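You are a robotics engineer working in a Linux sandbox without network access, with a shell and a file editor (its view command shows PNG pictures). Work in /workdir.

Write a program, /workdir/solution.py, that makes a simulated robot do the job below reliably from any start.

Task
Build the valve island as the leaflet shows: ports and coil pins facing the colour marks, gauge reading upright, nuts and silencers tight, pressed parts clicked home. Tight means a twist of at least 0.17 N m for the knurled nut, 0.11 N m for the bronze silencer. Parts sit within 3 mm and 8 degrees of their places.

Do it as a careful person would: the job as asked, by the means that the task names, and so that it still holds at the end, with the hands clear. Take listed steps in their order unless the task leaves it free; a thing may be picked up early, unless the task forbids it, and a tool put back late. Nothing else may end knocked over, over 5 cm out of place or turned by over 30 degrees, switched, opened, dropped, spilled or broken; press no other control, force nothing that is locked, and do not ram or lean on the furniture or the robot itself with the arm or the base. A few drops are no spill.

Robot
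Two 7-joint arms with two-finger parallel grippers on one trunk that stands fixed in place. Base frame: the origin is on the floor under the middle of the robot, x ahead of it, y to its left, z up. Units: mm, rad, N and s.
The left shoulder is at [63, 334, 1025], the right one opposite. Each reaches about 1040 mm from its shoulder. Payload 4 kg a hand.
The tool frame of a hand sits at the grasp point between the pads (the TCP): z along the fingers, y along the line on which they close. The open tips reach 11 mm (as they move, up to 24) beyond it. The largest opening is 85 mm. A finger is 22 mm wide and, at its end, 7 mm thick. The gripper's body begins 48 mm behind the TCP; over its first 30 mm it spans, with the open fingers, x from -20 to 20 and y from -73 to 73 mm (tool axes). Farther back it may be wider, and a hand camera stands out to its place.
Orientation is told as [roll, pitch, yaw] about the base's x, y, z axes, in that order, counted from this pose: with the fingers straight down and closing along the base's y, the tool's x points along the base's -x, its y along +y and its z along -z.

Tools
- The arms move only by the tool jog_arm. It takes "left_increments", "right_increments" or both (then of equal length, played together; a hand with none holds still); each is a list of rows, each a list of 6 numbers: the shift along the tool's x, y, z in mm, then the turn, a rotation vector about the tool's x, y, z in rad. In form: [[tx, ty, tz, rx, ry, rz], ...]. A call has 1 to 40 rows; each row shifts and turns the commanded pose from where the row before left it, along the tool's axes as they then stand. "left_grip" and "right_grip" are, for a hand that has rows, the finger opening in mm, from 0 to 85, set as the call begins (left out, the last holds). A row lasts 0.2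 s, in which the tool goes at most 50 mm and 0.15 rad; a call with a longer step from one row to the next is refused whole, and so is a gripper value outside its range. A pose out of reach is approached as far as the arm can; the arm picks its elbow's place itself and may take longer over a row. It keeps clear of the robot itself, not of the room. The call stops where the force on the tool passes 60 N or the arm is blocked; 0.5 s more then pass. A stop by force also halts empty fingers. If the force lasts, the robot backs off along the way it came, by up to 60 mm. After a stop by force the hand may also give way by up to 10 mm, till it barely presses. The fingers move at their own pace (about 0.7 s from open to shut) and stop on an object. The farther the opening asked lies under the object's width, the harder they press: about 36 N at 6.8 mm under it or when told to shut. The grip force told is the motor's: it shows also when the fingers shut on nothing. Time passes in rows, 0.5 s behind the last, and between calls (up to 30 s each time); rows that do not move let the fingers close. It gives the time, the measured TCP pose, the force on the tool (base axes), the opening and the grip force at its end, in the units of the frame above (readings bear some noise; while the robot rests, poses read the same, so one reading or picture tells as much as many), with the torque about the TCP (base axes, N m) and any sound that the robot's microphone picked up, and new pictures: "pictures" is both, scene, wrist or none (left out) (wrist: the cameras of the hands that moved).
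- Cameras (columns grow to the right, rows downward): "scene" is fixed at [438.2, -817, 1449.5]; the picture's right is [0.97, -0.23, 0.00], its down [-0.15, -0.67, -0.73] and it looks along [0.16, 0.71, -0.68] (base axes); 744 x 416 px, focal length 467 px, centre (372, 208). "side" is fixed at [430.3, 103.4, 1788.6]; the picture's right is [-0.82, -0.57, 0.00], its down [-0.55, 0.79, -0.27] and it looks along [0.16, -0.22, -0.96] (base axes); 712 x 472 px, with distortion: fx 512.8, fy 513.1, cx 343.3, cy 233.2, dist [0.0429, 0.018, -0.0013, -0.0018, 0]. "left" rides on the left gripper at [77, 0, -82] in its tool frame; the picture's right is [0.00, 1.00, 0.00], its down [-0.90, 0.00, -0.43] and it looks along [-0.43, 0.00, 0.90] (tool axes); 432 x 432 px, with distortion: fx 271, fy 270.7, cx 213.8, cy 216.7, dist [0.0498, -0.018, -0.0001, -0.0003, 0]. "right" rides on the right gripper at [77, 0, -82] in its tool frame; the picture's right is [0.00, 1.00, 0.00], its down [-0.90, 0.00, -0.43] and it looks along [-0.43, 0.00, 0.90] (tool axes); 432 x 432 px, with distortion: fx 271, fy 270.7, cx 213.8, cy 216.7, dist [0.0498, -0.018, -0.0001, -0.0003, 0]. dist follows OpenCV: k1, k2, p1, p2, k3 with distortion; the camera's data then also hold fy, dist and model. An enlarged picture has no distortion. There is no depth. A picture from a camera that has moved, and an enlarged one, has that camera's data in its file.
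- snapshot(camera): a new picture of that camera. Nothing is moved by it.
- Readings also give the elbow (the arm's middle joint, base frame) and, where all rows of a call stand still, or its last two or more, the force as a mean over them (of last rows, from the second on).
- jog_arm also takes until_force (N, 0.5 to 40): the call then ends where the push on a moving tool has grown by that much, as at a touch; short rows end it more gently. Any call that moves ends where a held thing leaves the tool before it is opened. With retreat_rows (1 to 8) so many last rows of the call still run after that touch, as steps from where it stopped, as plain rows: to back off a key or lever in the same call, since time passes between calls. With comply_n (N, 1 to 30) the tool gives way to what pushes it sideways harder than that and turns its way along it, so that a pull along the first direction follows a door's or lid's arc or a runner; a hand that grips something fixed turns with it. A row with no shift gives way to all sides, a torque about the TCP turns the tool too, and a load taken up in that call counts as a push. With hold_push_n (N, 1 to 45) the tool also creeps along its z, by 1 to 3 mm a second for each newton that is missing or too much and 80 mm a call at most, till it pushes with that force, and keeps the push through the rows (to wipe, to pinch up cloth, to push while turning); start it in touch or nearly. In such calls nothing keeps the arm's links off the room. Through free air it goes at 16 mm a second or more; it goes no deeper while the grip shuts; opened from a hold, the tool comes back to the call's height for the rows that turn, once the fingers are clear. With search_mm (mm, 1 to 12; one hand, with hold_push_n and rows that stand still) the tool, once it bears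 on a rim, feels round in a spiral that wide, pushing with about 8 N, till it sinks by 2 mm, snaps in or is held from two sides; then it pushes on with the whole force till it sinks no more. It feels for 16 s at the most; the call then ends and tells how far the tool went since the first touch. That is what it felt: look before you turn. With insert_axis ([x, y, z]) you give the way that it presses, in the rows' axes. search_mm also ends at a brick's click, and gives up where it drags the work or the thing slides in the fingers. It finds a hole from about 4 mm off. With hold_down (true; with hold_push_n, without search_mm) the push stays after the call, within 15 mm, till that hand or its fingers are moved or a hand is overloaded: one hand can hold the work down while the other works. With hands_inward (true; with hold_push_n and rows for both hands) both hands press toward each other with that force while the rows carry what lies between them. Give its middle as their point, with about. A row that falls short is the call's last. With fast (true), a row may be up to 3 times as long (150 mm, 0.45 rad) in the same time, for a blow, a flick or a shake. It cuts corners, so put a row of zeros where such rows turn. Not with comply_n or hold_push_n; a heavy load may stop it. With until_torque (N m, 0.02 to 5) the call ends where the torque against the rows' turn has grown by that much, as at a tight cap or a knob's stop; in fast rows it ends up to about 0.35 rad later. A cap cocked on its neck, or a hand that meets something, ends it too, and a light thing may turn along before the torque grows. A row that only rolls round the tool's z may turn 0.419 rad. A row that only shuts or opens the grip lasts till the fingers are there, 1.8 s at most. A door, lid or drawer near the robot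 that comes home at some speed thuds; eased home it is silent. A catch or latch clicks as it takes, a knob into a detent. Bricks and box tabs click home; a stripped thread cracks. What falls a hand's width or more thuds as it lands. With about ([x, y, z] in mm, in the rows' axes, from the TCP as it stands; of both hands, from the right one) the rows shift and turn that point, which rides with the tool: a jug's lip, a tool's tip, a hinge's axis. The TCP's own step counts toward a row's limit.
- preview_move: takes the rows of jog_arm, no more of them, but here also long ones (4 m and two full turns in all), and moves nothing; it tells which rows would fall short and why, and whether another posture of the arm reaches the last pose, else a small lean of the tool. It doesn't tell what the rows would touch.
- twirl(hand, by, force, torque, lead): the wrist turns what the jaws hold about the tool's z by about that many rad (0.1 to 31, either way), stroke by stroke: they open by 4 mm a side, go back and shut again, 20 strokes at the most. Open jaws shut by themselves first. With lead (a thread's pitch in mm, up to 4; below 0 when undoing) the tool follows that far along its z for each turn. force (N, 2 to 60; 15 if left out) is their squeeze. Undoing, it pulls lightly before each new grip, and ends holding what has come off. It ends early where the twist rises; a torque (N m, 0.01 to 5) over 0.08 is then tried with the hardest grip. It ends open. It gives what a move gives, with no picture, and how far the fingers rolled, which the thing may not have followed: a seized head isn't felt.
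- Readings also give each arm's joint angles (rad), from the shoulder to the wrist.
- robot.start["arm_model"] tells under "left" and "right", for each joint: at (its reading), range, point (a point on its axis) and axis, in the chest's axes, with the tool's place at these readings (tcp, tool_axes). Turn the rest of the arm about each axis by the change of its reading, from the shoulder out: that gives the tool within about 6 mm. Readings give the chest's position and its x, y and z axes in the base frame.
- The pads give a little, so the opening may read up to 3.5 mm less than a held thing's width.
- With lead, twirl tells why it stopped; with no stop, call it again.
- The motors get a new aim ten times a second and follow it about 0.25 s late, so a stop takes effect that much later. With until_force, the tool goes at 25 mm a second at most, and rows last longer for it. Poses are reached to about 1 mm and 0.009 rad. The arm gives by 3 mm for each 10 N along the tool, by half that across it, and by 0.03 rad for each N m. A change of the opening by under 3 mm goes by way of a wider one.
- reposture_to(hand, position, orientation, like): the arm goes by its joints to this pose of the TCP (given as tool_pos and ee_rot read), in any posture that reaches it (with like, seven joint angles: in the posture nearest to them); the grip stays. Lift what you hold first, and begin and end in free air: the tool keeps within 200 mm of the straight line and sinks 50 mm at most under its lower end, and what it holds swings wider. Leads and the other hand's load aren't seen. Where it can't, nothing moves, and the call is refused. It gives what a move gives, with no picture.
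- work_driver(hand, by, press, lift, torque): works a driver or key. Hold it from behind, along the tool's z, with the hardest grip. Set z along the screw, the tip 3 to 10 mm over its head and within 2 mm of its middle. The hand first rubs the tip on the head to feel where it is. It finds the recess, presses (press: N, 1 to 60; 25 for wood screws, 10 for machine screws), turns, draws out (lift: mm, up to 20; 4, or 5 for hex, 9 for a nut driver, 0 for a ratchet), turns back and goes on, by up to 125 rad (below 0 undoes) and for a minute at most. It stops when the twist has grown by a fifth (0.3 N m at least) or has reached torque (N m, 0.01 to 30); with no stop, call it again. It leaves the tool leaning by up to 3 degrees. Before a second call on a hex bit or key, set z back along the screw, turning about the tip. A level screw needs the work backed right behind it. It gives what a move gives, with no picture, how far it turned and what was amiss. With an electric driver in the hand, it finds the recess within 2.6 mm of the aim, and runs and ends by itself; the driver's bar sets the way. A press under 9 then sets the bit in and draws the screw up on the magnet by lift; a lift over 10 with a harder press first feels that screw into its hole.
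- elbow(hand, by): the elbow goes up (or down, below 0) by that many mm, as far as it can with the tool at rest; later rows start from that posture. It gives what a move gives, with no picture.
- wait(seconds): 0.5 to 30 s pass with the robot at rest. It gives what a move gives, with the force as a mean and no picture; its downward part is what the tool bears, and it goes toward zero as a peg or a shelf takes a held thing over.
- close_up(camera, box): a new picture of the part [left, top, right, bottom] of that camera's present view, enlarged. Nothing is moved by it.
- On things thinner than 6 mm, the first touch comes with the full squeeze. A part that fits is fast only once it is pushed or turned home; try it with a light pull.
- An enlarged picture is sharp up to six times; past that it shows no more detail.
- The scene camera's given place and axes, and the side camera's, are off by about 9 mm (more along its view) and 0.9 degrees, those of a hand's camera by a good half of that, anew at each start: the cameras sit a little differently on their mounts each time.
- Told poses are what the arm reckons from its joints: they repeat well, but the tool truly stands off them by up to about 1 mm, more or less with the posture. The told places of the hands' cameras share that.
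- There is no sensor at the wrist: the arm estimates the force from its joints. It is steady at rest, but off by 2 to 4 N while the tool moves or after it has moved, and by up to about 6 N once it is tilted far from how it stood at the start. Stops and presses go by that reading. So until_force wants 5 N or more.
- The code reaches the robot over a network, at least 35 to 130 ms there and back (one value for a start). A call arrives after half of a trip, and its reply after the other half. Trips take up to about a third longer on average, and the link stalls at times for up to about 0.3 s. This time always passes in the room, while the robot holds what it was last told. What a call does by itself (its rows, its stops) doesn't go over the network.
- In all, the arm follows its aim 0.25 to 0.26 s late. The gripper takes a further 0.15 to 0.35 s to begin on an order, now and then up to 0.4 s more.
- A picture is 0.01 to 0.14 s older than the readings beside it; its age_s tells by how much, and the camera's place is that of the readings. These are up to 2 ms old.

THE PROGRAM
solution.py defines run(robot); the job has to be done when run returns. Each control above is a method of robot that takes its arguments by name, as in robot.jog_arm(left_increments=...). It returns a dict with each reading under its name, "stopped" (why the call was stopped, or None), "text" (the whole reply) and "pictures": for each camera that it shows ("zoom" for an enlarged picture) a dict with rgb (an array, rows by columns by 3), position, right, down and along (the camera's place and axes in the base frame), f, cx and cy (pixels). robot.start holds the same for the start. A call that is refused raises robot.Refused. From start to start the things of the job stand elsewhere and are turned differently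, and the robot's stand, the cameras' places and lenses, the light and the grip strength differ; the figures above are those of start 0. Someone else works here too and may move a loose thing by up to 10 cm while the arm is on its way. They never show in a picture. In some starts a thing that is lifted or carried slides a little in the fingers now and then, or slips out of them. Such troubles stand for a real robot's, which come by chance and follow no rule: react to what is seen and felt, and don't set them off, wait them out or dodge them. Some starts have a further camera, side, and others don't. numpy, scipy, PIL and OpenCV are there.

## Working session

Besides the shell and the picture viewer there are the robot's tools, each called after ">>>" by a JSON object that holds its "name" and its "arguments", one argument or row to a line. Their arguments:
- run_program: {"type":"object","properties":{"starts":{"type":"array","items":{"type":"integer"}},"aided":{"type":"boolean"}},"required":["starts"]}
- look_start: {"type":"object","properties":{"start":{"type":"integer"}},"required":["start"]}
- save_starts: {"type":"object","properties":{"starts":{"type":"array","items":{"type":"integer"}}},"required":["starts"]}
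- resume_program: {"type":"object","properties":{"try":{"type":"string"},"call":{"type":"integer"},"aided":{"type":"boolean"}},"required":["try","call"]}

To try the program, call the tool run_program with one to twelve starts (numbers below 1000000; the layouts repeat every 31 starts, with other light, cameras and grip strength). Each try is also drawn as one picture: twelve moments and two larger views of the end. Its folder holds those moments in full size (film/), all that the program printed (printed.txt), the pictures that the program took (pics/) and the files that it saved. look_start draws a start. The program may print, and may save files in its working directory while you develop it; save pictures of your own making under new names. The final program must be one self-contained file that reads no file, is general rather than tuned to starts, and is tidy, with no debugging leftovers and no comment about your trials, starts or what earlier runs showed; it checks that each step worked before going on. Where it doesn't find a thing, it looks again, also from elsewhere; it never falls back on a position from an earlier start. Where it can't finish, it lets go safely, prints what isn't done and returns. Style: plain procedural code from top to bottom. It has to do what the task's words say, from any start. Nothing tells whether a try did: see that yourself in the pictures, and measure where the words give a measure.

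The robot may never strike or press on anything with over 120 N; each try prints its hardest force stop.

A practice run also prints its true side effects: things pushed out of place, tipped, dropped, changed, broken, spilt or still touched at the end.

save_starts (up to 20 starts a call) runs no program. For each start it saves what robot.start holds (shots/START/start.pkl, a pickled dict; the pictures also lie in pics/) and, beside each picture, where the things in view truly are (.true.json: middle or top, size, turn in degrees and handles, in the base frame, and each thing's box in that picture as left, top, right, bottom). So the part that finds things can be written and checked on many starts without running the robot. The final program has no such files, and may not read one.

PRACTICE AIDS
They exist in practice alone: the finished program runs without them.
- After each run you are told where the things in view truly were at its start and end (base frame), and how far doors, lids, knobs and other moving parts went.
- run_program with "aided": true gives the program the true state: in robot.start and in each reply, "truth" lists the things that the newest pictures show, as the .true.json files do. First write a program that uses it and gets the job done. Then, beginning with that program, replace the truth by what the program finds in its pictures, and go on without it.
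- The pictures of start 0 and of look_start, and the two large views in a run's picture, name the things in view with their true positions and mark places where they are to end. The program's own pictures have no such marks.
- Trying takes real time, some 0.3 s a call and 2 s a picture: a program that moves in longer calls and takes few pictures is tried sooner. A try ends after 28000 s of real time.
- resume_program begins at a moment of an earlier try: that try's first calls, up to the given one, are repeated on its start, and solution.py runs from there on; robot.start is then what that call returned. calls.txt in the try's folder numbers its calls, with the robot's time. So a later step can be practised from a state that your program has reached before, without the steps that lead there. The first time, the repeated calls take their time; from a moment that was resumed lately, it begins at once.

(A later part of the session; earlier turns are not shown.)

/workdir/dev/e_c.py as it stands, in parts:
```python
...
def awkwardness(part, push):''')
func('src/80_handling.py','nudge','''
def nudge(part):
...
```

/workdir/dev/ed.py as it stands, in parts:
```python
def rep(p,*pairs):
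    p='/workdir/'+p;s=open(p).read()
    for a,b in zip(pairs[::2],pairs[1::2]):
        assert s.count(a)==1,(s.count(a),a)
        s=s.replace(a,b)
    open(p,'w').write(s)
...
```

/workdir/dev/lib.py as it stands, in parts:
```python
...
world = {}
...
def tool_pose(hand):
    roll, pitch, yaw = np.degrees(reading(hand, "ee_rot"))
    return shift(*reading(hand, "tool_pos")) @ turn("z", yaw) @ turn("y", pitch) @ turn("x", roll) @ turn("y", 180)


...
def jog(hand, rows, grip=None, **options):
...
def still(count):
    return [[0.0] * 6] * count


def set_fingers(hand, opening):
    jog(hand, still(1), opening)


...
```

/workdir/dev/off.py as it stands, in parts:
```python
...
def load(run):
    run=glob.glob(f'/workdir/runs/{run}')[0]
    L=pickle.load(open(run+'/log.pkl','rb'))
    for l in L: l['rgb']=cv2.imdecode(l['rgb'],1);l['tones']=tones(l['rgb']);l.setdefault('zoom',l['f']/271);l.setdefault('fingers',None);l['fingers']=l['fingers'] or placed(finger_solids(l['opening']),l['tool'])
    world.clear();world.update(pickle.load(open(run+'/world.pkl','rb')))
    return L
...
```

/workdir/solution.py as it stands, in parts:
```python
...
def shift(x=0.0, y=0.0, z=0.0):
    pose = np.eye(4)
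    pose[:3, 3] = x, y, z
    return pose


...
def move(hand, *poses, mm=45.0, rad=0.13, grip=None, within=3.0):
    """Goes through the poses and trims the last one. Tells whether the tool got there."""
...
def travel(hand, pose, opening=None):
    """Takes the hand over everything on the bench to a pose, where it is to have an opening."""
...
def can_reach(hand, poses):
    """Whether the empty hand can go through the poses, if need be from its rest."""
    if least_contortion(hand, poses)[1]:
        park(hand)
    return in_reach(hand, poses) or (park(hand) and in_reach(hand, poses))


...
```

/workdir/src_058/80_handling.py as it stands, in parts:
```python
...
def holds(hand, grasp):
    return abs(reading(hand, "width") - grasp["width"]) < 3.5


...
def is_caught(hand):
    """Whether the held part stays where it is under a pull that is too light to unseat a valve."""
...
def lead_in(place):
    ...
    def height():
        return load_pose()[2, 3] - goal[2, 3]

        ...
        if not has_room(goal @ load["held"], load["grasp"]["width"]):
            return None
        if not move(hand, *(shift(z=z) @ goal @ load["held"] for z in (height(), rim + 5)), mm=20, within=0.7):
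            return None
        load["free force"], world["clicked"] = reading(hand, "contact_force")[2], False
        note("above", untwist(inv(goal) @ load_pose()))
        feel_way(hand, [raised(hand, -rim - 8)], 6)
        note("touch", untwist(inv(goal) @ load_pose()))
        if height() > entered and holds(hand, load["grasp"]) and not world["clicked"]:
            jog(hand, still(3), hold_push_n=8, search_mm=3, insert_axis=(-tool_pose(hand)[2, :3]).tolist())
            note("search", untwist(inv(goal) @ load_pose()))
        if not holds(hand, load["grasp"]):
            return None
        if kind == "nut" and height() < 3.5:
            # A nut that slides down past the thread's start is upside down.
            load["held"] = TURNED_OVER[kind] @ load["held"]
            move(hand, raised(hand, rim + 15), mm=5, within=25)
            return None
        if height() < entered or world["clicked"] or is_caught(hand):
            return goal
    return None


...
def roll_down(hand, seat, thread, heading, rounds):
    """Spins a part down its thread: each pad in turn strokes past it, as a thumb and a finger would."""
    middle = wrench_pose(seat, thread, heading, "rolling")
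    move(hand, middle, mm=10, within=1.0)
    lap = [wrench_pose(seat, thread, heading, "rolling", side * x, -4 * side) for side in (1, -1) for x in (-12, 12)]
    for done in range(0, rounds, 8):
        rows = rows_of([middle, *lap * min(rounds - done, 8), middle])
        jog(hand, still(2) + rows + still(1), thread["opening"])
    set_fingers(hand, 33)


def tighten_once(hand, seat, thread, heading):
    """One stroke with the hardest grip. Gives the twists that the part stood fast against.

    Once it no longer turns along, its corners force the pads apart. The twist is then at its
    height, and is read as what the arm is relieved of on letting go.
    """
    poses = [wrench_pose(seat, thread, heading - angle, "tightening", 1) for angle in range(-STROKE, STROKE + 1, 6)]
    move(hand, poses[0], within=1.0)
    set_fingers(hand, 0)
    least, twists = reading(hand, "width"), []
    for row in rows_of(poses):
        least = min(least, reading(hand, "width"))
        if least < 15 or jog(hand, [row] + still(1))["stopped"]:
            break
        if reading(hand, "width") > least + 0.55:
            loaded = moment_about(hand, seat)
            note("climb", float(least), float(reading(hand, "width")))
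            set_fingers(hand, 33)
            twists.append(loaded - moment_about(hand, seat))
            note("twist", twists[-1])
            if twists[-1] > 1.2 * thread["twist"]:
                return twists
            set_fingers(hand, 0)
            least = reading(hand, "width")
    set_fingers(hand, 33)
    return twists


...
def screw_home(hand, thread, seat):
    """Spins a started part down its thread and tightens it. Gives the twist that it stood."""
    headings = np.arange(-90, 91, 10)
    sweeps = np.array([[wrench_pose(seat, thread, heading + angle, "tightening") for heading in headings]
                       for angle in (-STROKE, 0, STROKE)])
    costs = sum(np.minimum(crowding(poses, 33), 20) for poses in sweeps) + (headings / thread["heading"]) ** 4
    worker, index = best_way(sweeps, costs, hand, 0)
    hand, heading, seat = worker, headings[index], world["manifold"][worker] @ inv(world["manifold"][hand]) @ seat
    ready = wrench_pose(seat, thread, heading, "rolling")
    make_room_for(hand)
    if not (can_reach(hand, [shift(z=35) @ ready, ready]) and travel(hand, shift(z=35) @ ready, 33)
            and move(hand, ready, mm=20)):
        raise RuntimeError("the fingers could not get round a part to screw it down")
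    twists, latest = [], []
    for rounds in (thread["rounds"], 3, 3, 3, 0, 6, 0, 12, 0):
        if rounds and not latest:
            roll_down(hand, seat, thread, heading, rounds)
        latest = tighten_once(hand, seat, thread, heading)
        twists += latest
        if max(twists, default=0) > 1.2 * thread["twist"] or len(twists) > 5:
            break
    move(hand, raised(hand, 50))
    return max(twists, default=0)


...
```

```bash
cd /workdir && python3 - <<'E'
import sys;sys.path.insert(0,'dev')
from ed import *
rep('src/80_handling.py',
'''        if height() > entered and holds(hand, load["grasp"]) and not world["clicked"]:
            jog(hand, still(3), hold_push_n=8, search_mm=3, insert_axis=(-tool_pose(hand)[2, :3]).tolist())
''','''        sunk = height() < entered
        if not sunk and holds(hand, load["grasp"]) and not world["clicked"]:
            jog(hand, still(3), hold_push_n=8, search_mm=3, insert_axis=(-tool_pose(hand)[2, :3]).tolist())
            # A silencer sinks no deeper than it may have slid in the fingers by now.
            sunk = height() < entered and kind != "silencer"
''',
'''        if height() < entered or world["clicked"] or is_caught(hand):
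''','''        if sunk or world["clicked"] or is_caught(hand):
''',
'''    """One stroke with the hardest grip. Gives the twists that the part stood fast against.
''','''    """One stroke with the hardest grip. Gives the twists that the part stood fast against, or None if it is gone.
''',
'''    set_fingers(hand, 33)
    return twists


def moment''','''    set_fingers(hand, 33)
    return twists if least > 4 else None


def moment''',
'''        latest = tighten_once(hand, seat, thread, heading)
        twists += latest
        if max(twists, default=0) > 1.2 * thread["twist"] or len(twists) > 5:
''','''        latest = tighten_once(hand, seat, thread, heading)
        twists += latest or []
        if latest is None or max(twists, default=0) > 1.2 * thread["twist"] or len(twists) > 5:
''')
E
sed -n '/^def tighten_once/,/^def start_thread/p' src/80_handling.py; grep -h "tighten_once" runs/05[048]_*/log.txt | grep -oE " w [0-9.]+ " | awk '{w=$2; if (w<15) a++; else b++} END {print a,b}'; grep -l -E "tighten_once.* w [0-9]\.[0-9] " runs/0[2-5]*/log.txt
```

```text
def tighten_once(hand, seat, thread, heading):
    """One stroke with the hardest grip. Gives the twists that the part stood fast against, or None if it is gone.

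    Once it no longer turns along, its corners force the pads apart. The twist is then at its
    height, and is read as what the arm is relieved of on letting go.
    """
    poses = [wrench_pose(seat, thread, heading - angle, "tightening", 1) for angle in range(-STROKE, STROKE + 1, 6)]
    move(hand, poses[0], within=1.0)
    set_fingers(hand, 0)
    least, twists = reading(hand, "width"), []
    for row in rows_of(poses):
        least = min(least, reading(hand, "width"))
        if least < 15 or jog(hand, [row] + still(1))["stopped"]:
            break
        if reading(hand, "width") > least + 0.55:
            loaded = moment_about(hand, seat)
            note("climb", float(least), float(reading(hand, "width")))
            set_fingers(hand, 33)
            twists.append(loaded - moment_about(hand, seat))
            note("twist", twists[-1])
            if twists[-1] > 1.2 * thread["twist"]:
                return twists
            set_fingers(hand, 0)
            least = reading(hand, "width")
    set_fingers(hand, 33)
    return twists if least > 4 else None


def moment_about(hand, seat):
    arm = tool_pose(hand)[:3, 3] - seat[:3, 3]
    return reading(hand, "moment")[2] + np.cross(arm / 1000, reading(hand, "contact_force"))[2]


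def screw_home(hand, thread, seat):
    """Spins a started part down its thread and tightens it. Gives the twist that it stood."""
    headings = np.arange(-90, 91, 10)
    sweeps = np.array([[wrench_pose(seat, thread, heading + angle, "tightening") for heading in headings]
                       for angle in (-STROKE, 0, STROKE)])
    costs = sum(np.minimum(crowding(poses, 33), 20) for poses in sweeps) + (headings / thread["heading"]) ** 4
    worker, index = best_way(sweeps, costs, hand, 0)
    hand, heading, seat = worker, headings[index], world["manifold"][worker] @ inv(world["manifold"][hand]) @ seat
    ready = wrench_pose(seat, thread, heading, "rolling")
    make_room_for(hand)
    if not (can_reach(hand, [shift(z=35) @ ready, ready]) and travel(hand, shift(z=35) @ ready, 33)
            and move(hand, ready, mm=20)):
        raise RuntimeError("the fingers could not get round a part to screw it down")
    twists, latest = [], []
    for rounds in (thread["rounds"], 3, 3, 3, 0, 6, 0, 12, 0):
        if rounds and not latest:
            roll_down(hand, seat, thread, heading, rounds)
        latest = tighten_once(hand, seat, thread, heading)
        twists += latest or []
        if latest is None or max(twists, default=0) > 1.2 * thread["twist"] or len(twists) > 5:
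            break
    move(hand, raised(hand, 50))
    return max(twists, default=0)


def start_thread(hand, seat):
9 3900
runs/058_start326/log.txt
```

```bash
cd /workdir && python3 - <<'E'
import sys;sys.path.insert(0,'dev')
from ed import *
rep('src/80_handling.py',
'''    if not (can_reach(hand, [shift(z=35) @ ready, ready]) and travel(hand, shift(z=35) @ ready, 33)
            and move(hand, ready, mm=20)):
        raise RuntimeError("the fingers could not get round a part to screw it down")
    twists, latest = [], []
    for rounds in (thread["rounds"], 3, 3, 3, 0, 6, 0, 12, 0):
        if rounds and not latest:
            roll_down(hand, seat, thread, heading, rounds)
        latest = tighten_once(hand, seat, thread, heading)
        twists += latest or []
        if latest is None or max(twists, default=0) > 1.2 * thread["twist"] or len(twists) > 5:
            break
''','''    if not (can_reach(hand, [shift(z=35) @ ready, ready]) and travel(hand, shift(z=35) @ ready, 33)):
        raise RuntimeError("the hand could not reach a part to screw it down")
    twists, latest = [], []
    if move(hand, ready, mm=20):
        for rounds in (thread["rounds"], 3, 3, 3, 0, 6, 0, 12, 0):
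            if rounds and not latest:
                roll_down(hand, seat, thread, heading, rounds)
            latest = tighten_once(hand, seat, thread, heading)
            twists += latest or []
            if latest is None or max(twists, default=0) > 1.2 * thread["twist"] or len(twists) > 5:
                break
''')
E
./mk.sh && awk 'length>120{print FILENAME": "FNR": "length}' solution.py; grep -n -E "note|dbg|DBG|print\(|open\(|pickle" solution.py; wc solution.py; python3 -m pyflakes solution.py 2>&1 | head; python3 - <<'E'
import re,ast
s=open('/workdir/solution.py').read()
t=ast.parse(s)
names=[n.name for n in t.body if isinstance(n,ast.FunctionDef)]+[x.id for n in t.body if isinstance(n,ast.Assign) for x in n.targets if isinstance(x,ast.Name)]
print([n for n in names if len(re.findall(r'\b'+n+r'\b',s))<2])
for f in ast.walk(t):
    if isinstance(f,ast.FunctionDef):
        st={n.id for n in ast.walk(f) if isinstance(n,ast.Name) and isinstance(n.ctx,ast.Store)}|{a.arg for a in f.args.args}
        ld={n.id for n in ast.walk(f) if isinstance(n,ast.Name) and isinstance(n.ctx,ast.Load)}
        if st-ld-{'_'}: print(f.name,st-ld)
E
rm -rf src_059; cp -r src src_059; cp solution.py solution_059.py
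```

```text
2103:        stand_in_open(in_danger_from(part))
2142:def stand_in_open(part):
2171:        stand_in_open(part)
2197:    """Looks the finished island over once more, and notes the parts that are not at their places."""
2213:            print(f"While withdrawing: {trouble}.")
2236:    print("Not done: " + "; ".join(world["faults"]) + "." if world["faults"] else "The valve island is built.")
  2236  13680 107759 solution.py
python3.13: No module named pyflakes
['run']
```

>>> {"name": "run_program", "arguments": {
  "starts": [620,630,636,642,643,644,645,646,647,648,649,650]
}}

```text
start 620: the program ran to its end; ended at 1196 s after 700 calls; force stops 0; side effects: none; picture: runs/059_start620/film.png
truly, at the start (base frame, mm): solenoid coil middle [629.0, -87.0, 755.0], turned 36.0 degrees; solenoid coil middle [588.0, 8.0, 755.0], turned -8.0 degrees; solenoid coil middle [705.0, -51.0, 755.0], turned 1.0 degrees; solenoid coil middle [608.0, -329.0, 755.0], turned 146.0 degrees; red valve middle [551.0, 256.0, 775.0], turned 1.0 degrees; knurled nut middle [599.0, 90.0, 747.0], turned -144.0 degrees; yellow valve middle [757.0, 208.0, 775.0], turned -78.0 degrees; knurled nut middle [827.0, -303.0, 747.0], turned 104.0 degrees; green valve middle [657.0, 256.0, 775.0], turned -27.0 degrees; knurled nut middle [577.0, -220.0, 747.0], turned -6.0 degrees; blue valve middle [864.0, 210.0, 775.0], turned -128.0 degrees; knurled nut middle [688.0, -126.0, 747.0], turned -78.0 degrees; blanking plate middle [573.0, -452.0, 748.0], turned 67.0 degrees; bronze silencer middle [664.0, -446.0, 762.0], turned 87.0 degrees; bronze silencer middle [526.0, -331.0, 762.0], turned 21.0 degrees; air coupling middle [572.0, -139.0, 766.0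], turned -69.0 degrees
truly, at the end (base frame, mm): solenoid coil middle [769.0, 29.0, 819.0], turned -91.0 degrees; solenoid coil middle [769.0, 82.0, 819.0], turned -90.0 degrees; solenoid coil middle [770.0, -79.0, 819.0], turned -90.0 degrees; solenoid coil middle [769.0, -26.0, 819.0], turned -90.0 degrees; red valve middle [764.0, 82.0, 811.0], turned -90.0 degrees; knurled nut middle [776.0, 82.0, 842.0], turned -99.0 degrees; yellow valve middle [764.0, 28.0, 811.0], turned -90.0 degrees; knurled nut middle [776.0, -80.0, 842.0], turned 62.0 degrees; green valve middle [764.0, -26.0, 811.0], turned -90.0 degrees; knurled nut middle [776.0, 28.0, 842.0], turned 25.0 degrees; blue valve middle [764.0, -80.0, 811.0], turned -90.0 degrees; knurled nut middle [776.0, -26.0, 842.0], turned -79.0 degrees; blanking plate middle [769.0, -123.0, 788.0], turned 91.0 degrees; bronze silencer middle [742.0, -188.0, 790.0], turned 116.0 degrees; bronze silencer middle [794.0, -188.0, 790.0], turned 1.0 degrees; air coupling middle [739.0, -245.0, 791.0], turned -100.0 degrees
Not done: a part sprang from its seat and did not click home again; a plate was not seen to sit right.

start 630: the program ran to its end; ended at 1133 s after 634 calls; force stops 0; side effects: none; picture: runs/059_start630/film.png
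truly, at the start (base frame, mm): solenoid coil middle [512.0, -144.0, 755.0], turned -29.0 degrees; solenoid coil middle [457.0, 229.0, 755.0], turned -121.0 degrees; solenoid coil middle [510.0, 13.0, 755.0], turned -95.0 degrees; solenoid coil middle [560.0, -363.0, 755.0], turned -14.0 degrees; red valve middle [581.0, 230.0, 775.0], turned 96.0 degrees; knurled nut middle [565.0, 151.0, 747.0], turned 136.0 degrees; yellow valve middle [801.0, 329.0, 775.0], turned 120.0 degrees; knurled nut middle [600.0, -168.0, 747.0], turned -67.0 degrees; green valve middle [545.0, -65.0, 775.0], turned 49.0 degrees; knurled nut middle [490.0, -457.0, 747.0], turned -81.0 degrees; blue valve middle [826.0, 167.0, 775.0], turned 119.0 degrees; knurled nut middle [791.0, -367.0, 747.0], turned 25.0 degrees; blanking plate middle [496.0, -211.0, 748.0], turned -64.0 degrees; bronze silencer middle [455.0, -165.0, 762.0], turned -136.0 degrees; bronze silencer middle [499.0, -285.0, 762.0], turned -116.0 degrees; air coupling middle [568.0, -231.0, 766.0], turned 76.0 degrees
truly, at the end (base frame, mm): solenoid coil middle [670.0, 28.0, 819.0], turned -91.0 degrees; solenoid coil middle [670.0, 83.0, 819.0], turned -90.0 degrees; solenoid coil middle [670.0, -80.0, 819.0], turned -90.0 degrees; solenoid coil middle [670.0, -26.0, 819.0], turned -91.0 degrees; red valve middle [664.0, 82.0, 811.0], turned -90.0 degrees; knurled nut middle [676.0, 82.0, 842.0], turned 161.0 degrees; yellow valve middle [664.0, 28.0, 811.0], turned -90.0 degrees; knurled nut middle [676.0, -80.0, 842.0], turned -40.0 degrees; green valve middle [664.0, -26.0, 811.0], turned -90.0 degrees; knurled nut middle [676.0, 28.0, 842.0], turned -83.0 degrees; blue valve middle [664.0, -80.0, 811.0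], turned -90.0 degrees; blanking plate middle [668.0, -134.0, 784.0], turned -90.0 degrees; bronze silencer middle [694.0, -188.0, 790.0], turned -146.0 degrees; bronze silencer middle [642.0, -188.0, 790.0], turned -106.0 degrees; air coupling middle [639.0, -245.0, 791.0], turned 66.0 degrees; pressure gauge middle [694.0, -246.0, 784.0], turned -89.0 degrees
The valve island is built.

start 636: the program ran to its end; ended at 1194 s after 630 calls; force stops 0; side effects: none; picture: runs/059_start636/film.png
truly, at the start (base frame, mm): solenoid coil middle [614.0, 298.0, 755.0], turned 147.0 degrees; solenoid coil middle [490.0, 248.0, 755.0], turned -54.0 degrees; solenoid coil middle [568.0, -86.0, 755.0], turned 135.0 degrees; solenoid coil middle [553.0, 215.0, 755.0], turned 176.0 degrees; red valve middle [685.0, 493.0, 775.0], turned 164.0 degrees; knurled nut middle [531.0, -287.0, 747.0], turned -154.0 degrees; yellow valve middle [624.0, 369.0, 775.0], turned -125.0 degrees; knurled nut middle [557.0, 2.0, 747.0], turned -62.0 degrees; green valve middle [489.0, 437.0, 775.0], turned -46.0 degrees; knurled nut middle [528.0, -407.0, 747.0], turned -4.0 degrees; blue valve middle [719.0, 297.0, 775.0], turned 132.0 degrees; knurled nut middle [670.0, -431.0, 747.0], turned -163.0 degrees; blanking plate middle [480.0, -341.0, 748.0], turned -103.0 degrees; bronze silencer middle [622.0, -221.0, 750.0], turned 180.0 degrees; bronze silencer middle [505.0, -28.0, 762.0], turned -92.0 degrees; air coupling middle [501.0, -221.0, 766.0], turned 54.0 degrees
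truly, at the end (base frame, mm): solenoid coil middle [670.0, 182.0, 819.0], turned -91.0 degrees; solenoid coil middle [670.0, 128.0, 819.0], turned -91.0 degrees; solenoid coil middle [670.0, 74.0, 819.0], turned -90.0 degrees; solenoid coil middle [669.0, 20.0, 819.0], turned -90.0 degrees; red valve middle [664.0, 182.0, 811.0], turned -90.0 degrees; knurled nut middle [676.0, 20.0, 842.0], turned -174.0 degrees; yellow valve middle [664.0, 128.0, 811.0], turned -90.0 degrees; knurled nut middle [676.0, 182.0, 842.0], turned -33.0 degrees; green valve middle [664.0, 74.0, 811.0], turned -90.0 degrees; knurled nut middle [676.0, 128.0, 842.0], turned 8.0 degrees; blue valve middle [664.0, 20.0, 811.0], turned -90.0 degrees; knurled nut middle [676.0, 74.0, 842.0], turned -152.0 degrees; blanking plate middle [668.0, -34.0, 784.0], turned -90.0 degrees; bronze silencer middle [642.0, -88.0, 790.0], turned -50.0 degrees; bronze silencer middle [694.0, -88.0, 790.0], turned -103.0 degrees; air coupling middle [639.0, -145.0, 791.0], turned 43.0 degrees
The valve island is built.

start 642: the program ran to its end; ended at 1042 s after 592 calls; force stops 0; side effects: none; picture: runs/059_start642/film.png
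truly, at the start (base frame, mm): solenoid coil middle [535.0, -187.0, 755.0], turned 90.0 degrees; solenoid coil middle [622.0, 252.0, 755.0], turned 93.0 degrees; solenoid coil middle [498.0, 211.0, 755.0], turned -43.0 degrees; solenoid coil middle [467.0, -36.0, 755.0], turned -68.0 degrees; red valve middle [705.0, 306.0, 775.0], turned -66.0 degrees; knurled nut middle [735.0, -25.0, 747.0], turned -1.0 degrees; yellow valve middle [469.0, 111.0, 775.0], turned -151.0 degrees; knurled nut middle [784.0, -281.0, 747.0], turned 102.0 degrees; green valve middle [705.0, 200.0, 775.0], turned 152.0 degrees; knurled nut middle [550.0, -415.0, 747.0], turned 154.0 degrees; blue valve middle [575.0, 10.0, 775.0], turned -96.0 degrees; knurled nut middle [591.0, -202.0, 747.0], turned -170.0 degrees; blanking plate middle [468.0, -102.0, 748.0], turned -44.0 degrees; bronze silencer middle [473.0, -387.0, 762.0], turned 125.0 degrees; bronze silencer middle [702.0, -323.0, 762.0], turned -19.0 degrees; air coupling middle [561.0, -52.0, 766.0], turned 70.0 degrees
truly, at the end (base frame, mm): solenoid coil middle [670.0, -25.0, 819.0], turned -90.0 degrees; solenoid coil middle [669.0, -80.0, 819.0], turned -90.0 degrees; solenoid coil middle [669.0, 28.0, 819.0], turned -90.0 degrees; solenoid coil middle [669.0, 82.0, 819.0], turned -91.0 degrees; red valve middle [664.0, 82.0, 811.0], turned -90.0 degrees; knurled nut middle [676.0, 28.0, 842.0], turned 28.0 degrees; yellow valve middle [664.0, 28.0, 811.0], turned -90.0 degrees; knurled nut middle [676.0, -80.0, 842.0], turned 125.0 degrees; green valve middle [664.0, -26.0, 811.0], turned -90.0 degrees; knurled nut middle [676.0, 82.0, 842.0], turned 163.0 degrees; blue valve middle [664.0, -80.0, 811.0], turned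 -90.0 degrees; knurled nut middle [676.0, -26.0, 842.0], turned -141.0 degrees; blanking plate middle [668.0, -134.0, 784.0], turned -90.0 degrees; bronze silencer middle [694.0, -188.0, 790.0], turned 144.0 degrees; bronze silencer middle [642.0, -188.0, 790.0], turned -18.0 degrees; air coupling middle [639.0, -245.0, 791.0], turned 50.0 degrees
The valve island is built.

start 643: the program ran to its end; ended at 1130 s after 628 calls; force stops 0; side effects: none; picture: runs/059_start643/film.png
truly, at the start (base frame, mm): solenoid coil middle [584.0, 65.0, 755.0], turned 78.0 degrees; solenoid coil middle [581.0, 167.0, 755.0], turned 137.0 degrees; solenoid coil middle [741.0, -4.0, 755.0], turned 90.0 degrees; solenoid coil middle [467.0, -384.0, 755.0], turned -34.0 degrees; red valve middle [498.0, 175.0, 775.0], turned 86.0 degrees; knurled nut middle [560.0, -341.0, 747.0], turned -31.0 degrees; yellow valve middle [687.0, 269.0, 775.0], turned -67.0 degrees; knurled nut middle [537.0, -243.0, 747.0], turned -159.0 degrees; green valve middle [808.0, 192.0, 775.0], turned 117.0 degrees; knurled nut middle [577.0, -540.0, 747.0], turned 40.0 degrees; blue valve middle [595.0, 315.0, 775.0], turned 65.0 degrees; knurled nut middle [484.0, 32.0, 747.0], turned 45.0 degrees; blanking plate middle [538.0, -427.0, 748.0], turned 131.0 degrees; bronze silencer middle [714.0, -509.0, 762.0], turned -28.0 degrees; bronze silencer middle [449.0, -439.0, 762.0], turned 146.0 degrees; air coupling middle [500.0, -185.0, 766.0], turned -78.0 degrees
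truly, at the end (base frame, mm): solenoid coil middle [670.0, -80.0, 819.0], turned -91.0 degrees; solenoid coil middle [669.0, 82.0, 819.0], turned -90.0 degrees; solenoid coil middle [670.0, -26.0, 819.0], turned -90.0 degrees; solenoid coil middle [669.0, 28.0, 819.0], turned -90.0 degrees; red valve middle [664.0, 82.0, 811.0], turned -90.0 degrees; knurled nut middle [676.0, -80.0, 842.0], turned -25.0 degrees; yellow valve middle [664.0, 28.0, 811.0], turned -90.0 degrees; knurled nut middle [676.0, -26.0, 842.0], turned -179.0 degrees; green valve middle [664.0, -26.0, 811.0], turned -90.0 degrees; knurled nut middle [676.0, 28.0, 842.0], turned 53.0 degrees; blue valve middle [664.0, -80.0, 811.0], turned -90.0 degrees; knurled nut middle [676.0, 82.0, 842.0], turned 84.0 degrees; blanking plate middle [668.0, -134.0, 784.0], turned 90.0 degrees; bronze silencer middle [694.0, -188.0, 790.0], turned 22.0 degrees; bronze silencer middle [642.0, -188.0, 790.0], turned 176.0 degrees; air coupling middle [639.0, -246.0, 790.0], turned -109.0 degrees
The valve island is built.

start 644: the program ran to its end; ended at 1015 s after 566 calls; force stops 0; side effects: none; picture: runs/059_start644/film.png
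truly, at the start (base frame, mm): solenoid coil middle [832.0, 233.0, 755.0], turned -95.0 degrees; solenoid coil middle [543.0, -77.0, 755.0], turned 1.0 degrees; solenoid coil middle [582.0, -188.0, 755.0], turned 127.0 degrees; solenoid coil middle [507.0, 196.0, 755.0], turned -151.0 degrees; red valve middle [560.0, 66.0, 775.0], turned -112.0 degrees; knurled nut middle [591.0, -368.0, 747.0], turned 33.0 degrees; yellow valve middle [717.0, 244.0, 775.0], turned 166.0 degrees; knurled nut middle [775.0, -286.0, 747.0], turned 80.0 degrees; green valve middle [616.0, 208.0, 775.0], turned 176.0 degrees; knurled nut middle [544.0, -17.0, 747.0], turned 9.0 degrees; blue valve middle [699.0, 336.0, 775.0], turned -30.0 degrees; knurled nut middle [895.0, -369.0, 747.0], turned -156.0 degrees; blanking plate middle [554.0, -291.0, 748.0], turned 19.0 degrees; bronze silencer middle [843.0, -482.0, 762.0], turned -86.0 degrees; bronze silencer middle [699.0, -514.0, 762.0], turned 177.0 degrees; air coupling middle [643.0, -113.0, 766.0], turned -129.0 degrees
truly, at the end (base frame, mm): solenoid coil middle [719.0, -26.0, 819.0], turned -90.0 degrees; solenoid coil middle [719.0, 28.0, 819.0], turned -90.0 degrees; solenoid coil middle [719.0, -79.0, 819.0], turned -90.0 degrees; solenoid coil middle [720.0, 82.0, 819.0], turned -90.0 degrees; red valve middle [714.0, 82.0, 811.0], turned -90.0 degrees; knurled nut middle [726.0, 28.0, 842.0], turned 23.0 degrees; yellow valve middle [714.0, 28.0, 811.0], turned -90.0 degrees; knurled nut middle [726.0, -80.0, 842.0], turned 127.0 degrees; green valve middle [714.0, -26.0, 811.0], turned -90.0 degrees; knurled nut middle [726.0, 82.0, 842.0], turned 55.0 degrees; blue valve middle [714.0, -80.0, 811.0], turned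 -90.0 degrees; knurled nut middle [726.0, -26.0, 842.0], turned -111.0 degrees; blanking plate middle [718.0, -134.0, 784.0], turned -90.0 degrees; bronze silencer middle [692.0, -188.0, 790.0], turned -9.0 degrees; bronze silencer middle [744.0, -188.0, 790.0], turned -144.0 degrees; air coupling middle [689.0, -245.0, 790.0], turned -99.0 degrees
The valve island is built.

start 645: the program ran to its end; ended at 1128 s after 620 calls; force stops 0; side effects: none; picture: runs/059_start645/film.png
truly, at the start (base frame, mm): solenoid coil middle [445.0, 89.0, 755.0], turned -116.0 degrees; solenoid coil middle [459.0, -122.0, 755.0], turned -51.0 degrees; solenoid coil middle [608.0, 315.0, 755.0], turned -34.0 degrees; solenoid coil middle [522.0, 3.0, 755.0], turned 96.0 degrees; red valve middle [426.0, 263.0, 775.0], turned 50.0 degrees; knurled nut middle [419.0, -367.0, 747.0], turned 62.0 degrees; yellow valve middle [577.0, 230.0, 775.0], turned 95.0 degrees; knurled nut middle [520.0, -163.0, 747.0], turned 6.0 degrees; green valve middle [733.0, 204.0, 775.0], turned -103.0 degrees; knurled nut middle [766.0, -410.0, 747.0], turned 145.0 degrees; blue valve middle [794.0, 294.0, 775.0], turned 164.0 degrees; knurled nut middle [391.0, -250.0, 747.0], turned -66.0 degrees; blanking plate middle [538.0, -284.0, 748.0], turned -16.0 degrees; bronze silencer middle [503.0, -207.0, 762.0], turned 84.0 degrees; bronze silencer middle [724.0, -355.0, 762.0], turned 155.0 degrees; air coupling middle [744.0, -307.0, 766.0], turned 58.0 degrees
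truly, at the end (base frame, mm): solenoid coil middle [620.0, 132.0, 819.0], turned -91.0 degrees; solenoid coil middle [619.0, 78.0, 819.0], turned -91.0 degrees; solenoid coil middle [619.0, 24.0, 819.0], turned -90.0 degrees; solenoid coil middle [619.0, -30.0, 819.0], turned -90.0 degrees; red valve middle [614.0, 132.0, 811.0], turned -91.0 degrees; knurled nut middle [626.0, 78.0, 842.0], turned 57.0 degrees; yellow valve middle [614.0, 78.0, 811.0], turned -90.0 degrees; knurled nut middle [626.0, 132.0, 842.0], turned 39.0 degrees; green valve middle [614.0, 24.0, 811.0], turned -90.0 degrees; knurled nut middle [626.0, -30.0, 842.0], turned -159.0 degrees; blue valve middle [614.0, -30.0, 811.0], turned -89.0 degrees; knurled nut middle [626.0, 24.0, 842.0], turned -90.0 degrees; blanking plate middle [618.0, -84.0, 784.0], turned 90.0 degrees; bronze silencer middle [644.0, -138.0, 790.0], turned 104.0 degrees; bronze silencer middle [592.0, -138.0, 790.0], turned -135.0 degrees; air coupling middle [588.0, -196.0, 790.0], turned 77.0 degrees
The valve island is built.

start 646: the program ran to its end; ended at 1098 s after 616 calls; force stops 1, the hardest at 60 N; side effects: none; picture: runs/059_start646/film.png
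truly, at the start (base frame, mm): solenoid coil middle [518.0, 163.0, 755.0], turned 98.0 degrees; solenoid coil middle [447.0, -12.0, 755.0], turned 154.0 degrees; solenoid coil middle [455.0, 113.0, 755.0], turned -100.0 degrees; solenoid coil middle [439.0, -274.0, 755.0], turned 159.0 degrees; red valve middle [661.0, 171.0, 775.0], turned 124.0 degrees; knurled nut middle [574.0, -376.0, 747.0], turned -48.0 degrees; yellow valve middle [809.0, 167.0, 775.0], turned -34.0 degrees; knurled nut middle [543.0, -67.0, 747.0], turned 42.0 degrees; green valve middle [554.0, 37.0, 775.0], turned 55.0 degrees; knurled nut middle [553.0, -216.0, 747.0], turned -155.0 degrees; blue valve middle [579.0, 263.0, 775.0], turned 64.0 degrees; knurled nut middle [617.0, -587.0, 747.0], turned -81.0 degrees; blanking plate middle [823.0, -518.0, 748.0], turned 38.0 degrees; bronze silencer middle [794.0, -442.0, 762.0], turned -178.0 degrees; bronze silencer middle [471.0, -394.0, 762.0], turned 5.0 degrees; air coupling middle [520.0, -348.0, 766.0], turned -155.0 degrees
truly, at the end (base frame, mm): solenoid coil middle [670.0, -130.0, 819.0], turned -90.0 degrees; solenoid coil middle [670.0, 32.0, 819.0], turned -91.0 degrees; solenoid coil middle [670.0, -22.0, 819.0], turned -90.0 degrees; solenoid coil middle [669.0, -76.0, 819.0], turned -90.0 degrees; red valve middle [664.0, 32.0, 811.0], turned -90.0 degrees; knurled nut middle [676.0, -130.0, 842.0], turned -53.0 degrees; yellow valve middle [664.0, -22.0, 811.0], turned -90.0 degrees; knurled nut middle [676.0, 32.0, 842.0], turned 70.0 degrees; green valve middle [664.0, -76.0, 811.0], turned -90.0 degrees; knurled nut middle [676.0, -76.0, 842.0], turned 169.0 degrees; blue valve middle [664.0, -130.0, 811.0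], turned -90.0 degrees; knurled nut middle [676.0, -22.0, 842.0], turned -55.0 degrees; blanking plate middle [668.0, -184.0, 784.0], turned 90.0 degrees; bronze silencer middle [642.0, -238.0, 790.0], turned -107.0 degrees; bronze silencer middle [694.0, -238.0, 790.0], turned 15.0 degrees; air coupling middle [639.0, -295.0, 791.0], turned -155.0 degrees
The valve island is built.

start 647: the program ran to its end; ended at 1003 s after 590 calls; force stops 0; side effects: none; picture: runs/059_start647/film.png
truly, at the start (base frame, mm): solenoid coil middle [496.0, -12.0, 755.0], turned 12.0 degrees; solenoid coil middle [742.0, 330.0, 755.0], turned -76.0 degrees; solenoid coil middle [521.0, 60.0, 755.0], turned -59.0 degrees; solenoid coil middle [586.0, -221.0, 755.0], turned -71.0 degrees; red valve middle [662.0, 399.0, 775.0], turned -6.0 degrees; knurled nut middle [566.0, -7.0, 747.0], turned -131.0 degrees; yellow valve middle [591.0, 429.0, 775.0], turned -150.0 degrees; knurled nut middle [643.0, -79.0, 747.0], turned -76.0 degrees; green valve middle [524.0, 283.0, 775.0], turned -56.0 degrees; knurled nut middle [546.0, -360.0, 747.0], turned -24.0 degrees; blue valve middle [552.0, 188.0, 775.0], turned -50.0 degrees; knurled nut middle [609.0, -306.0, 747.0], turned -84.0 degrees; blanking plate middle [699.0, -393.0, 748.0], turned 173.0 degrees; bronze silencer middle [787.0, -119.0, 762.0], turned -99.0 degrees; bronze silencer middle [504.0, -250.0, 762.0], turned -43.0 degrees; air coupling middle [716.0, -220.0, 766.0], turned -126.0 degrees
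truly, at the end (base frame, mm): solenoid coil middle [719.0, 74.0, 819.0], turned -90.0 degrees; solenoid coil middle [720.0, 182.0, 819.0], turned -90.0 degrees; solenoid coil middle [720.0, 128.0, 819.0], turned -90.0 degrees; solenoid coil middle [719.0, 20.0, 819.0], turned -90.0 degrees; red valve middle [714.0, 182.0, 811.0], turned -90.0 degrees; knurled nut middle [726.0, 182.0, 842.0], turned -102.0 degrees; yellow valve middle [714.0, 128.0, 811.0], turned -90.0 degrees; knurled nut middle [726.0, 128.0, 842.0], turned -102.0 degrees; green valve middle [714.0, 74.0, 811.0], turned -90.0 degrees; knurled nut middle [726.0, 74.0, 842.0], turned -33.0 degrees; blue valve middle [714.0, 20.0, 811.0], turned -90.0 degrees; knurled nut middle [726.0, 20.0, 842.0], turned -100.0 degrees; blanking plate middle [718.0, -34.0, 784.0], turned 90.0 degrees; bronze silencer middle [692.0, -88.0, 790.0], turned -39.0 degrees; bronze silencer middle [744.0, -88.0, 790.0], turned -63.0 degrees; air coupling middle [688.0, -146.0, 790.0], turned -117.0 degrees
The valve island is built.

start 648: the program ran to its end; ended at 1120 s after 649 calls; force stops 0; side effects: none; picture: runs/059_start648/film.png
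truly, at the start (base frame, mm): solenoid coil middle [486.0, 22.0, 755.0], turned 70.0 degrees; solenoid coil middle [517.0, 198.0, 755.0], turned -40.0 degrees; solenoid coil middle [703.0, 291.0, 755.0], turned 88.0 degrees; solenoid coil middle [606.0, 8.0, 755.0], turned -17.0 degrees; red valve middle [527.0, 371.0, 775.0], turned -149.0 degrees; knurled nut middle [636.0, -110.0, 747.0], turned -139.0 degrees; yellow valve middle [796.0, 318.0, 775.0], turned -38.0 degrees; knurled nut middle [659.0, -195.0, 747.0], turned 54.0 degrees; green valve middle [644.0, 424.0, 775.0], turned 8.0 degrees; knurled nut middle [697.0, -431.0, 747.0], turned -158.0 degrees; blue valve middle [632.0, 227.0, 775.0], turned 138.0 degrees; knurled nut middle [857.0, -246.0, 747.0], turned 124.0 degrees; blanking plate middle [604.0, -311.0, 748.0], turned -143.0 degrees; bronze silencer middle [781.0, -382.0, 762.0], turned 81.0 degrees; bronze silencer middle [483.0, -94.0, 762.0], turned -159.0 degrees; air coupling middle [584.0, -205.0, 766.0], turned -136.0 degrees
truly, at the end (base frame, mm): solenoid coil middle [719.0, 128.0, 819.0], turned -91.0 degrees; solenoid coil middle [720.0, 182.0, 819.0], turned -90.0 degrees; solenoid coil middle [720.0, 20.0, 819.0], turned -91.0 degrees; solenoid coil middle [720.0, 74.0, 819.0], turned -90.0 degrees; red valve middle [714.0, 182.0, 811.0], turned -90.0 degrees; knurled nut middle [726.0, 182.0, 842.0], turned -140.0 degrees; yellow valve middle [714.0, 128.0, 811.0], turned -90.0 degrees; knurled nut middle [726.0, 74.0, 842.0], turned 45.0 degrees; green valve middle [714.0, 74.0, 811.0], turned -90.0 degrees; knurled nut middle [726.0, 20.0, 842.0], turned -147.0 degrees; blue valve middle [714.0, 20.0, 811.0],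 turned -90.0 degrees; knurled nut middle [726.0, 128.0, 842.0], turned 133.0 degrees; blanking plate middle [718.0, -34.0, 784.0], turned 90.0 degrees; bronze silencer middle [692.0, -88.0, 790.0], turned -178.0 degrees; bronze silencer middle [744.0, -88.0, 790.0], turned 171.0 degrees; air coupling middle [689.0, -145.0, 791.0], turned -136.0 degrees
The valve island is built.

start 649: the program ran to its end; ended at 1136 s after 655 calls; force stops 0; side effects: none; picture: runs/059_start649/film.png
truly, at the start (base frame, mm): solenoid coil middle [521.0, 83.0, 755.0], turned -151.0 degrees; solenoid coil middle [561.0, 142.0, 755.0], turned -94.0 degrees; solenoid coil middle [500.0, 154.0, 755.0], turned -77.0 degrees; solenoid coil middle [617.0, 170.0, 755.0], turned -75.0 degrees; red valve middle [517.0, 371.0, 775.0], turned 117.0 degrees; knurled nut middle [617.0, -246.0, 747.0], turned 86.0 degrees; yellow valve middle [705.0, 394.0, 775.0], turned -62.0 degrees; knurled nut middle [546.0, 273.0, 747.0], turned 167.0 degrees; green valve middle [760.0, 486.0, 775.0], turned 110.0 degrees; knurled nut middle [609.0, 113.0, 747.0], turned 176.0 degrees; blue valve middle [733.0, 306.0, 775.0], turned 80.0 degrees; knurled nut middle [632.0, -92.0, 747.0], turned 176.0 degrees; blanking plate middle [547.0, -13.0, 748.0], turned 24.0 degrees; bronze silencer middle [535.0, -222.0, 762.0], turned 109.0 degrees; bronze silencer middle [748.0, -356.0, 762.0], turned -92.0 degrees; air coupling middle [570.0, 70.0, 766.0], turned 165.0 degrees
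truly, at the end (base frame, mm): solenoid coil middle [720.0, 232.0, 819.0], turned -90.0 degrees; solenoid coil middle [720.0, 178.0, 819.0], turned -90.0 degrees; solenoid coil middle [719.0, 70.0, 819.0], turned -90.0 degrees; solenoid coil middle [720.0, 124.0, 819.0], turned -90.0 degrees; red valve middle [714.0, 232.0, 811.0], turned -90.0 degrees; knurled nut middle [726.0, 70.0, 842.0], turned 74.0 degrees; yellow valve middle [714.0, 178.0, 811.0], turned -90.0 degrees; knurled nut middle [726.0, 178.0, 842.0], turned -180.0 degrees; green valve middle [714.0, 124.0, 811.0], turned -90.0 degrees; knurled nut middle [726.0, 232.0, 842.0], turned -159.0 degrees; blue valve middle [714.0, 70.0, 811.0], turned -90.0 degrees; knurled nut middle [726.0, 124.0, 842.0], turned -160.0 degrees; blanking plate middle [718.0, 16.0, 784.0], turned 90.0 degrees; bronze silencer middle [744.0, -38.0, 790.0], turned 110.0 degrees; bronze silencer middle [692.0, -38.0, 790.0], turned -52.0 degrees; air coupling middle [688.0, -96.0, 790.0], turned 146.0 degrees
The valve island is built.

start 650: the program ran to its end; ended at 1088 s after 634 calls; force stops 0; side effects: none; picture: runs/059_start650/film.png
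truly, at the start (base frame, mm): solenoid coil middle [702.0, 224.0, 755.0], turned 91.0 degrees; solenoid coil middle [581.0, 169.0, 755.0], turned -168.0 degrees; solenoid coil middle [597.0, -64.0, 755.0], turned -25.0 degrees; solenoid coil middle [531.0, -120.0, 755.0], turned -30.0 degrees; red valve middle [518.0, 52.0, 775.0], turned -5.0 degrees; knurled nut middle [597.0, 5.0, 747.0], turned -98.0 degrees; yellow valve middle [479.0, 226.0, 775.0], turned 38.0 degrees; knurled nut middle [586.0, 83.0, 747.0], turned -27.0 degrees; green valve middle [626.0, 253.0, 775.0], turned -108.0 degrees; knurled nut middle [795.0, -248.0, 747.0], turned -63.0 degrees; blue valve middle [747.0, 316.0, 775.0], turned -73.0 degrees; knurled nut middle [484.0, -39.0, 747.0], turned 101.0 degrees; blanking plate middle [482.0, -349.0, 748.0], turned 118.0 degrees; bronze silencer middle [567.0, -382.0, 762.0], turned -132.0 degrees; bronze silencer middle [500.0, -297.0, 762.0], turned -109.0 degrees; air coupling middle [539.0, -217.0, 766.0], turned 84.0 degrees
truly, at the end (base frame, mm): solenoid coil middle [669.0, 23.0, 819.0], turned -90.0 degrees; solenoid coil middle [669.0, 132.0, 819.0], turned -90.0 degrees; solenoid coil middle [670.0, -30.0, 819.0], turned -90.0 degrees; solenoid coil middle [669.0, 78.0, 819.0], turned -90.0 degrees; red valve middle [664.0, 132.0, 811.0], turned -90.0 degrees; knurled nut middle [676.0, -30.0, 842.0], turned -67.0 degrees; yellow valve middle [664.0, 78.0, 811.0], turned -90.0 degrees; knurled nut middle [676.0, 78.0, 842.0], turned -34.0 degrees; green valve middle [664.0, 24.0, 811.0], turned -90.0 degrees; knurled nut middle [676.0, 24.0, 842.0], turned -41.0 degrees; blue valve middle [664.0, -30.0, 811.0], turned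 -90.0 degrees; knurled nut middle [676.0, 132.0, 842.0], turned 134.0 degrees; blanking plate middle [668.0, -84.0, 784.0], turned 90.0 degrees; bronze silencer middle [694.0, -138.0, 790.0], turned -102.0 degrees; bronze silencer middle [642.0, -138.0, 790.0], turned -90.0 degrees; air coupling middle [639.0, -195.0, 790.0], turned 76.0 degrees
The valve island is built.
```

```bash
cd /workdir; ls runs/059_start620 | head; grep -n -i -E "pop|snap|thud" runs/059_start620/calls.txt | head -30; head -5 runs/059_start620/calls.txt; cat dev/cp.py | head -40; grep -n -i -E "force|stop" runs/059_start646/calls.txt | head
```

```text
calls.txt
film
film.png
pics
printed.txt
solution.py
1 5.8 s jog_arm
2 10.9 s reposture_to
3 16.7 s jog_arm
4 21.8 s reposture_to
5 25.0 s jog_arm
"""cp.py run first last [size]: list (and montage) the zoom pictures of a clean run, by call number"""
import sys;sys.path.insert(0,'/workdir/dev')
from off import *
def hl(T): h=heading_of(T);return f"{h:.0f}/{np.degrees(np.arcsin((turn('z',-h)@T)[0,2])):.0f}"
def pics(run):
    d=f'/workdir/runs/{run}'
    calls=[l.split() for l in open(d+'/calls.txt') if 'close_up' in l]
    out=[]
    for c,f in zip(calls,sorted(glob.glob(d+'/pics/*_zoom.png'),key=lambda f:int(f.split('/')[-1].split('_')[0]))):
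        j=json.load(open(f[:-3]+'json'));C=shift(*j['position']);C[:3,:3]=np.c_[j['right'],j['down'],j['along']]
        out.append(dict(call=int(c[0]),t=float(c[1]),file=f,told=C,camera=C,tool=C@inv(CAMERA_MOUNT),f=j['f'],centre=np.array([j['cx'],j['cy']])-.5,zoom=j['f']/271))
    return out
if __name__=='__main__':
    ims=[];n=int(sys.argv[4]) if len(sys.argv)>4 else 300
    for p in pics(sys.argv[1]):
        if int(sys.argv[2])<=p['call']<=int(sys.argv[3]):
            print(p['call'],p['t'],p['tool'][:3,3].round(),hl(p['tool']),round(p['zoom'],1))
            im=cv2.resize(cv2.imread(p['file'])[...,::-1],(n,n),interpolation=cv2.INTER_AREA);cv2.putText(im,str(p['call']),(3,14),0,.5,(255,255,0));ims.append(im)
    mont(ims,'/workdir/pics/m.png',min(len(ims),1500//n))
def full(p,hand,opening,err=None):
    """a clean run's picture as photograph() gives it"""
    rgb=cv2.imread(p['file'])[...,::-1].copy();err=world['mount error'][hand]
    return dict(p,rgb=rgb,tones=tones(rgb),camera=p['told']@err,fingers=placed(finger_solids(opening),p['tool']))
def snap(run,step):
    S=pickle.load(open(f'/workdir/runs/{run}/snap.pkl','rb'))[step];world.clear();world.update(pickle.loads(S[1]))
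```

View /workdir/runs/059_start620/film.png

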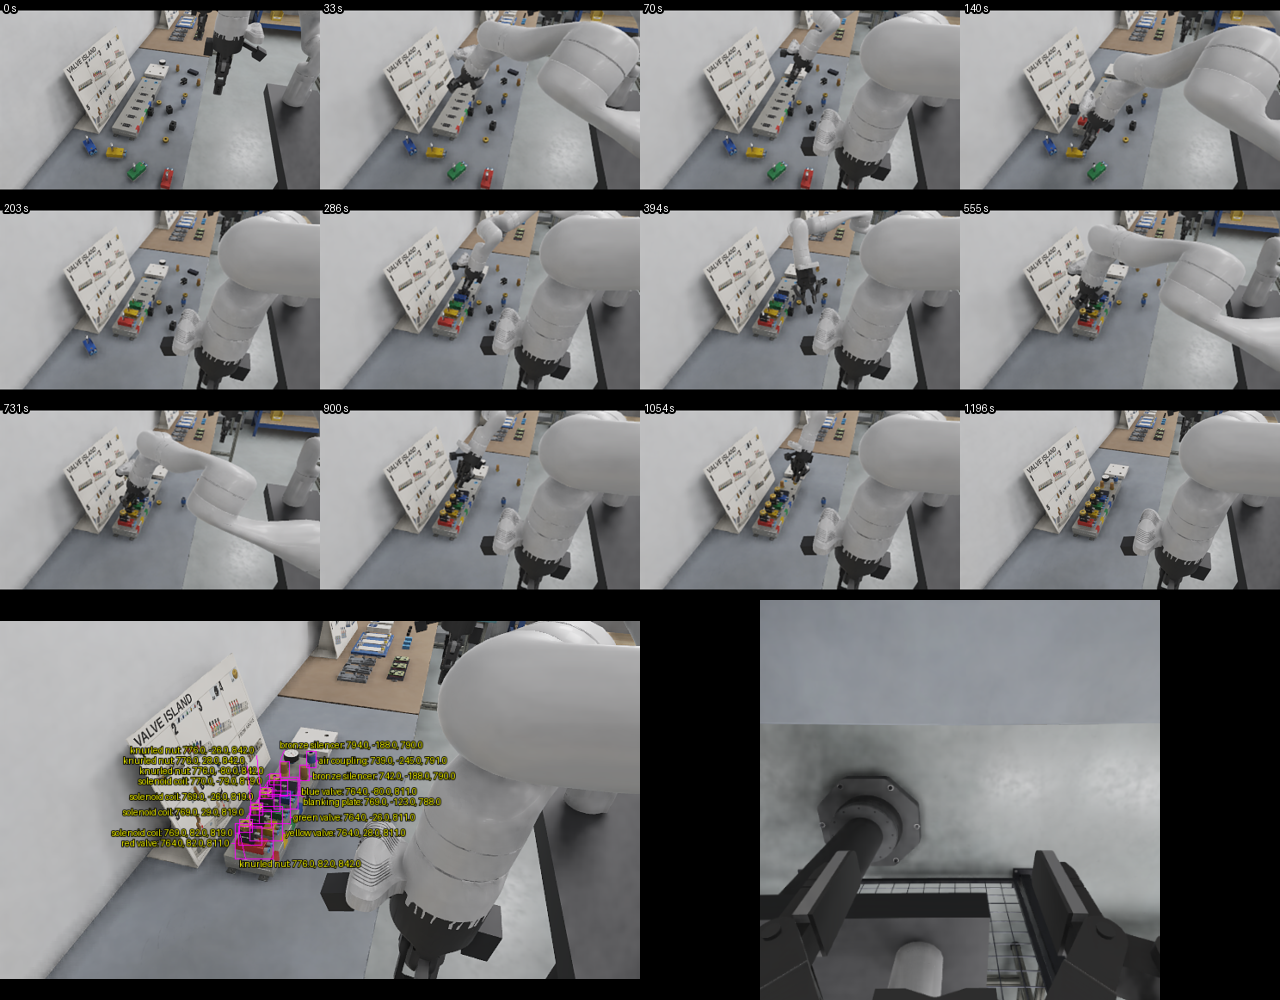

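```bash
cd /workdir && python3 dev/cp.py 059_start620 480 700 250
```

```text
507 879.6 [741. -44. 913.] 26/30 2.7
510 883.4 [ 798. -332.  839.] 45/30 1.0
511 884.1 [ 798. -331.  839.] 45/30 2.4
514 887.4 [ 820. -314.  793.] 60/30 2.3
518 894.8 [ 750. -100.  894.] 40/30 1.6
565 972.1 [ 743. -101.  912.] 32/30 2.7
568 979.6 [ 501. -362.  859.] 50/30 1.0
569 979.8 [ 501. -362.  859.] 50/30 2.4
572 984.2 [ 523. -334.  822.] 50/20 2.4
576 992.8 [ 773. -199.  837.] 30/20 1.6
600 1035.8 [ 757. -202.  868.] 22/30 2.7
603 1040.9 [ 625. -459.  857.] 20/30 1.0
604 1041.1 [ 625. -459.  857.] 20/30 2.3
607 1045.9 [ 660. -446.  822.] 20/20 2.4
611 1054.0 [ 727. -206.  838.] 50/20 1.6
640 1102.2 [ 705. -201.  867.] 20/30 2.7
643 1107.8 [ 753. -434.  860.] -74/30 1.0
644 1108.5 [ 753. -435.  860.] -74/30 2.4
648 1117.4 [ 763. -468.  818.] -75/30 2.4
652 1127.8 [ 768. -252.  839.] 15/30 1.6
662 1138.7 [ 755. -253.  865.] 12/30 2.7
665 1145.3 [ 553. -174.  865.] 60/30 1.0
666 1147.1 [ 553. -174.  865.] 60/30 2.4
669 1152.8 [ 569. -142.  832.] 60/20 2.5
673 1160.6 [ 718. -258.  844.] 30/20 1.6
688 1178.1 [ 703. -265.  869.] 30/30 2.7
692 1184.4 [728.  56. 896.] -0/30 1.6
695 1186.8 [727. -51. 896.] -0/30 1.6
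699 1193.5 [ 728. -197.  896.] -0/30 1.7
```

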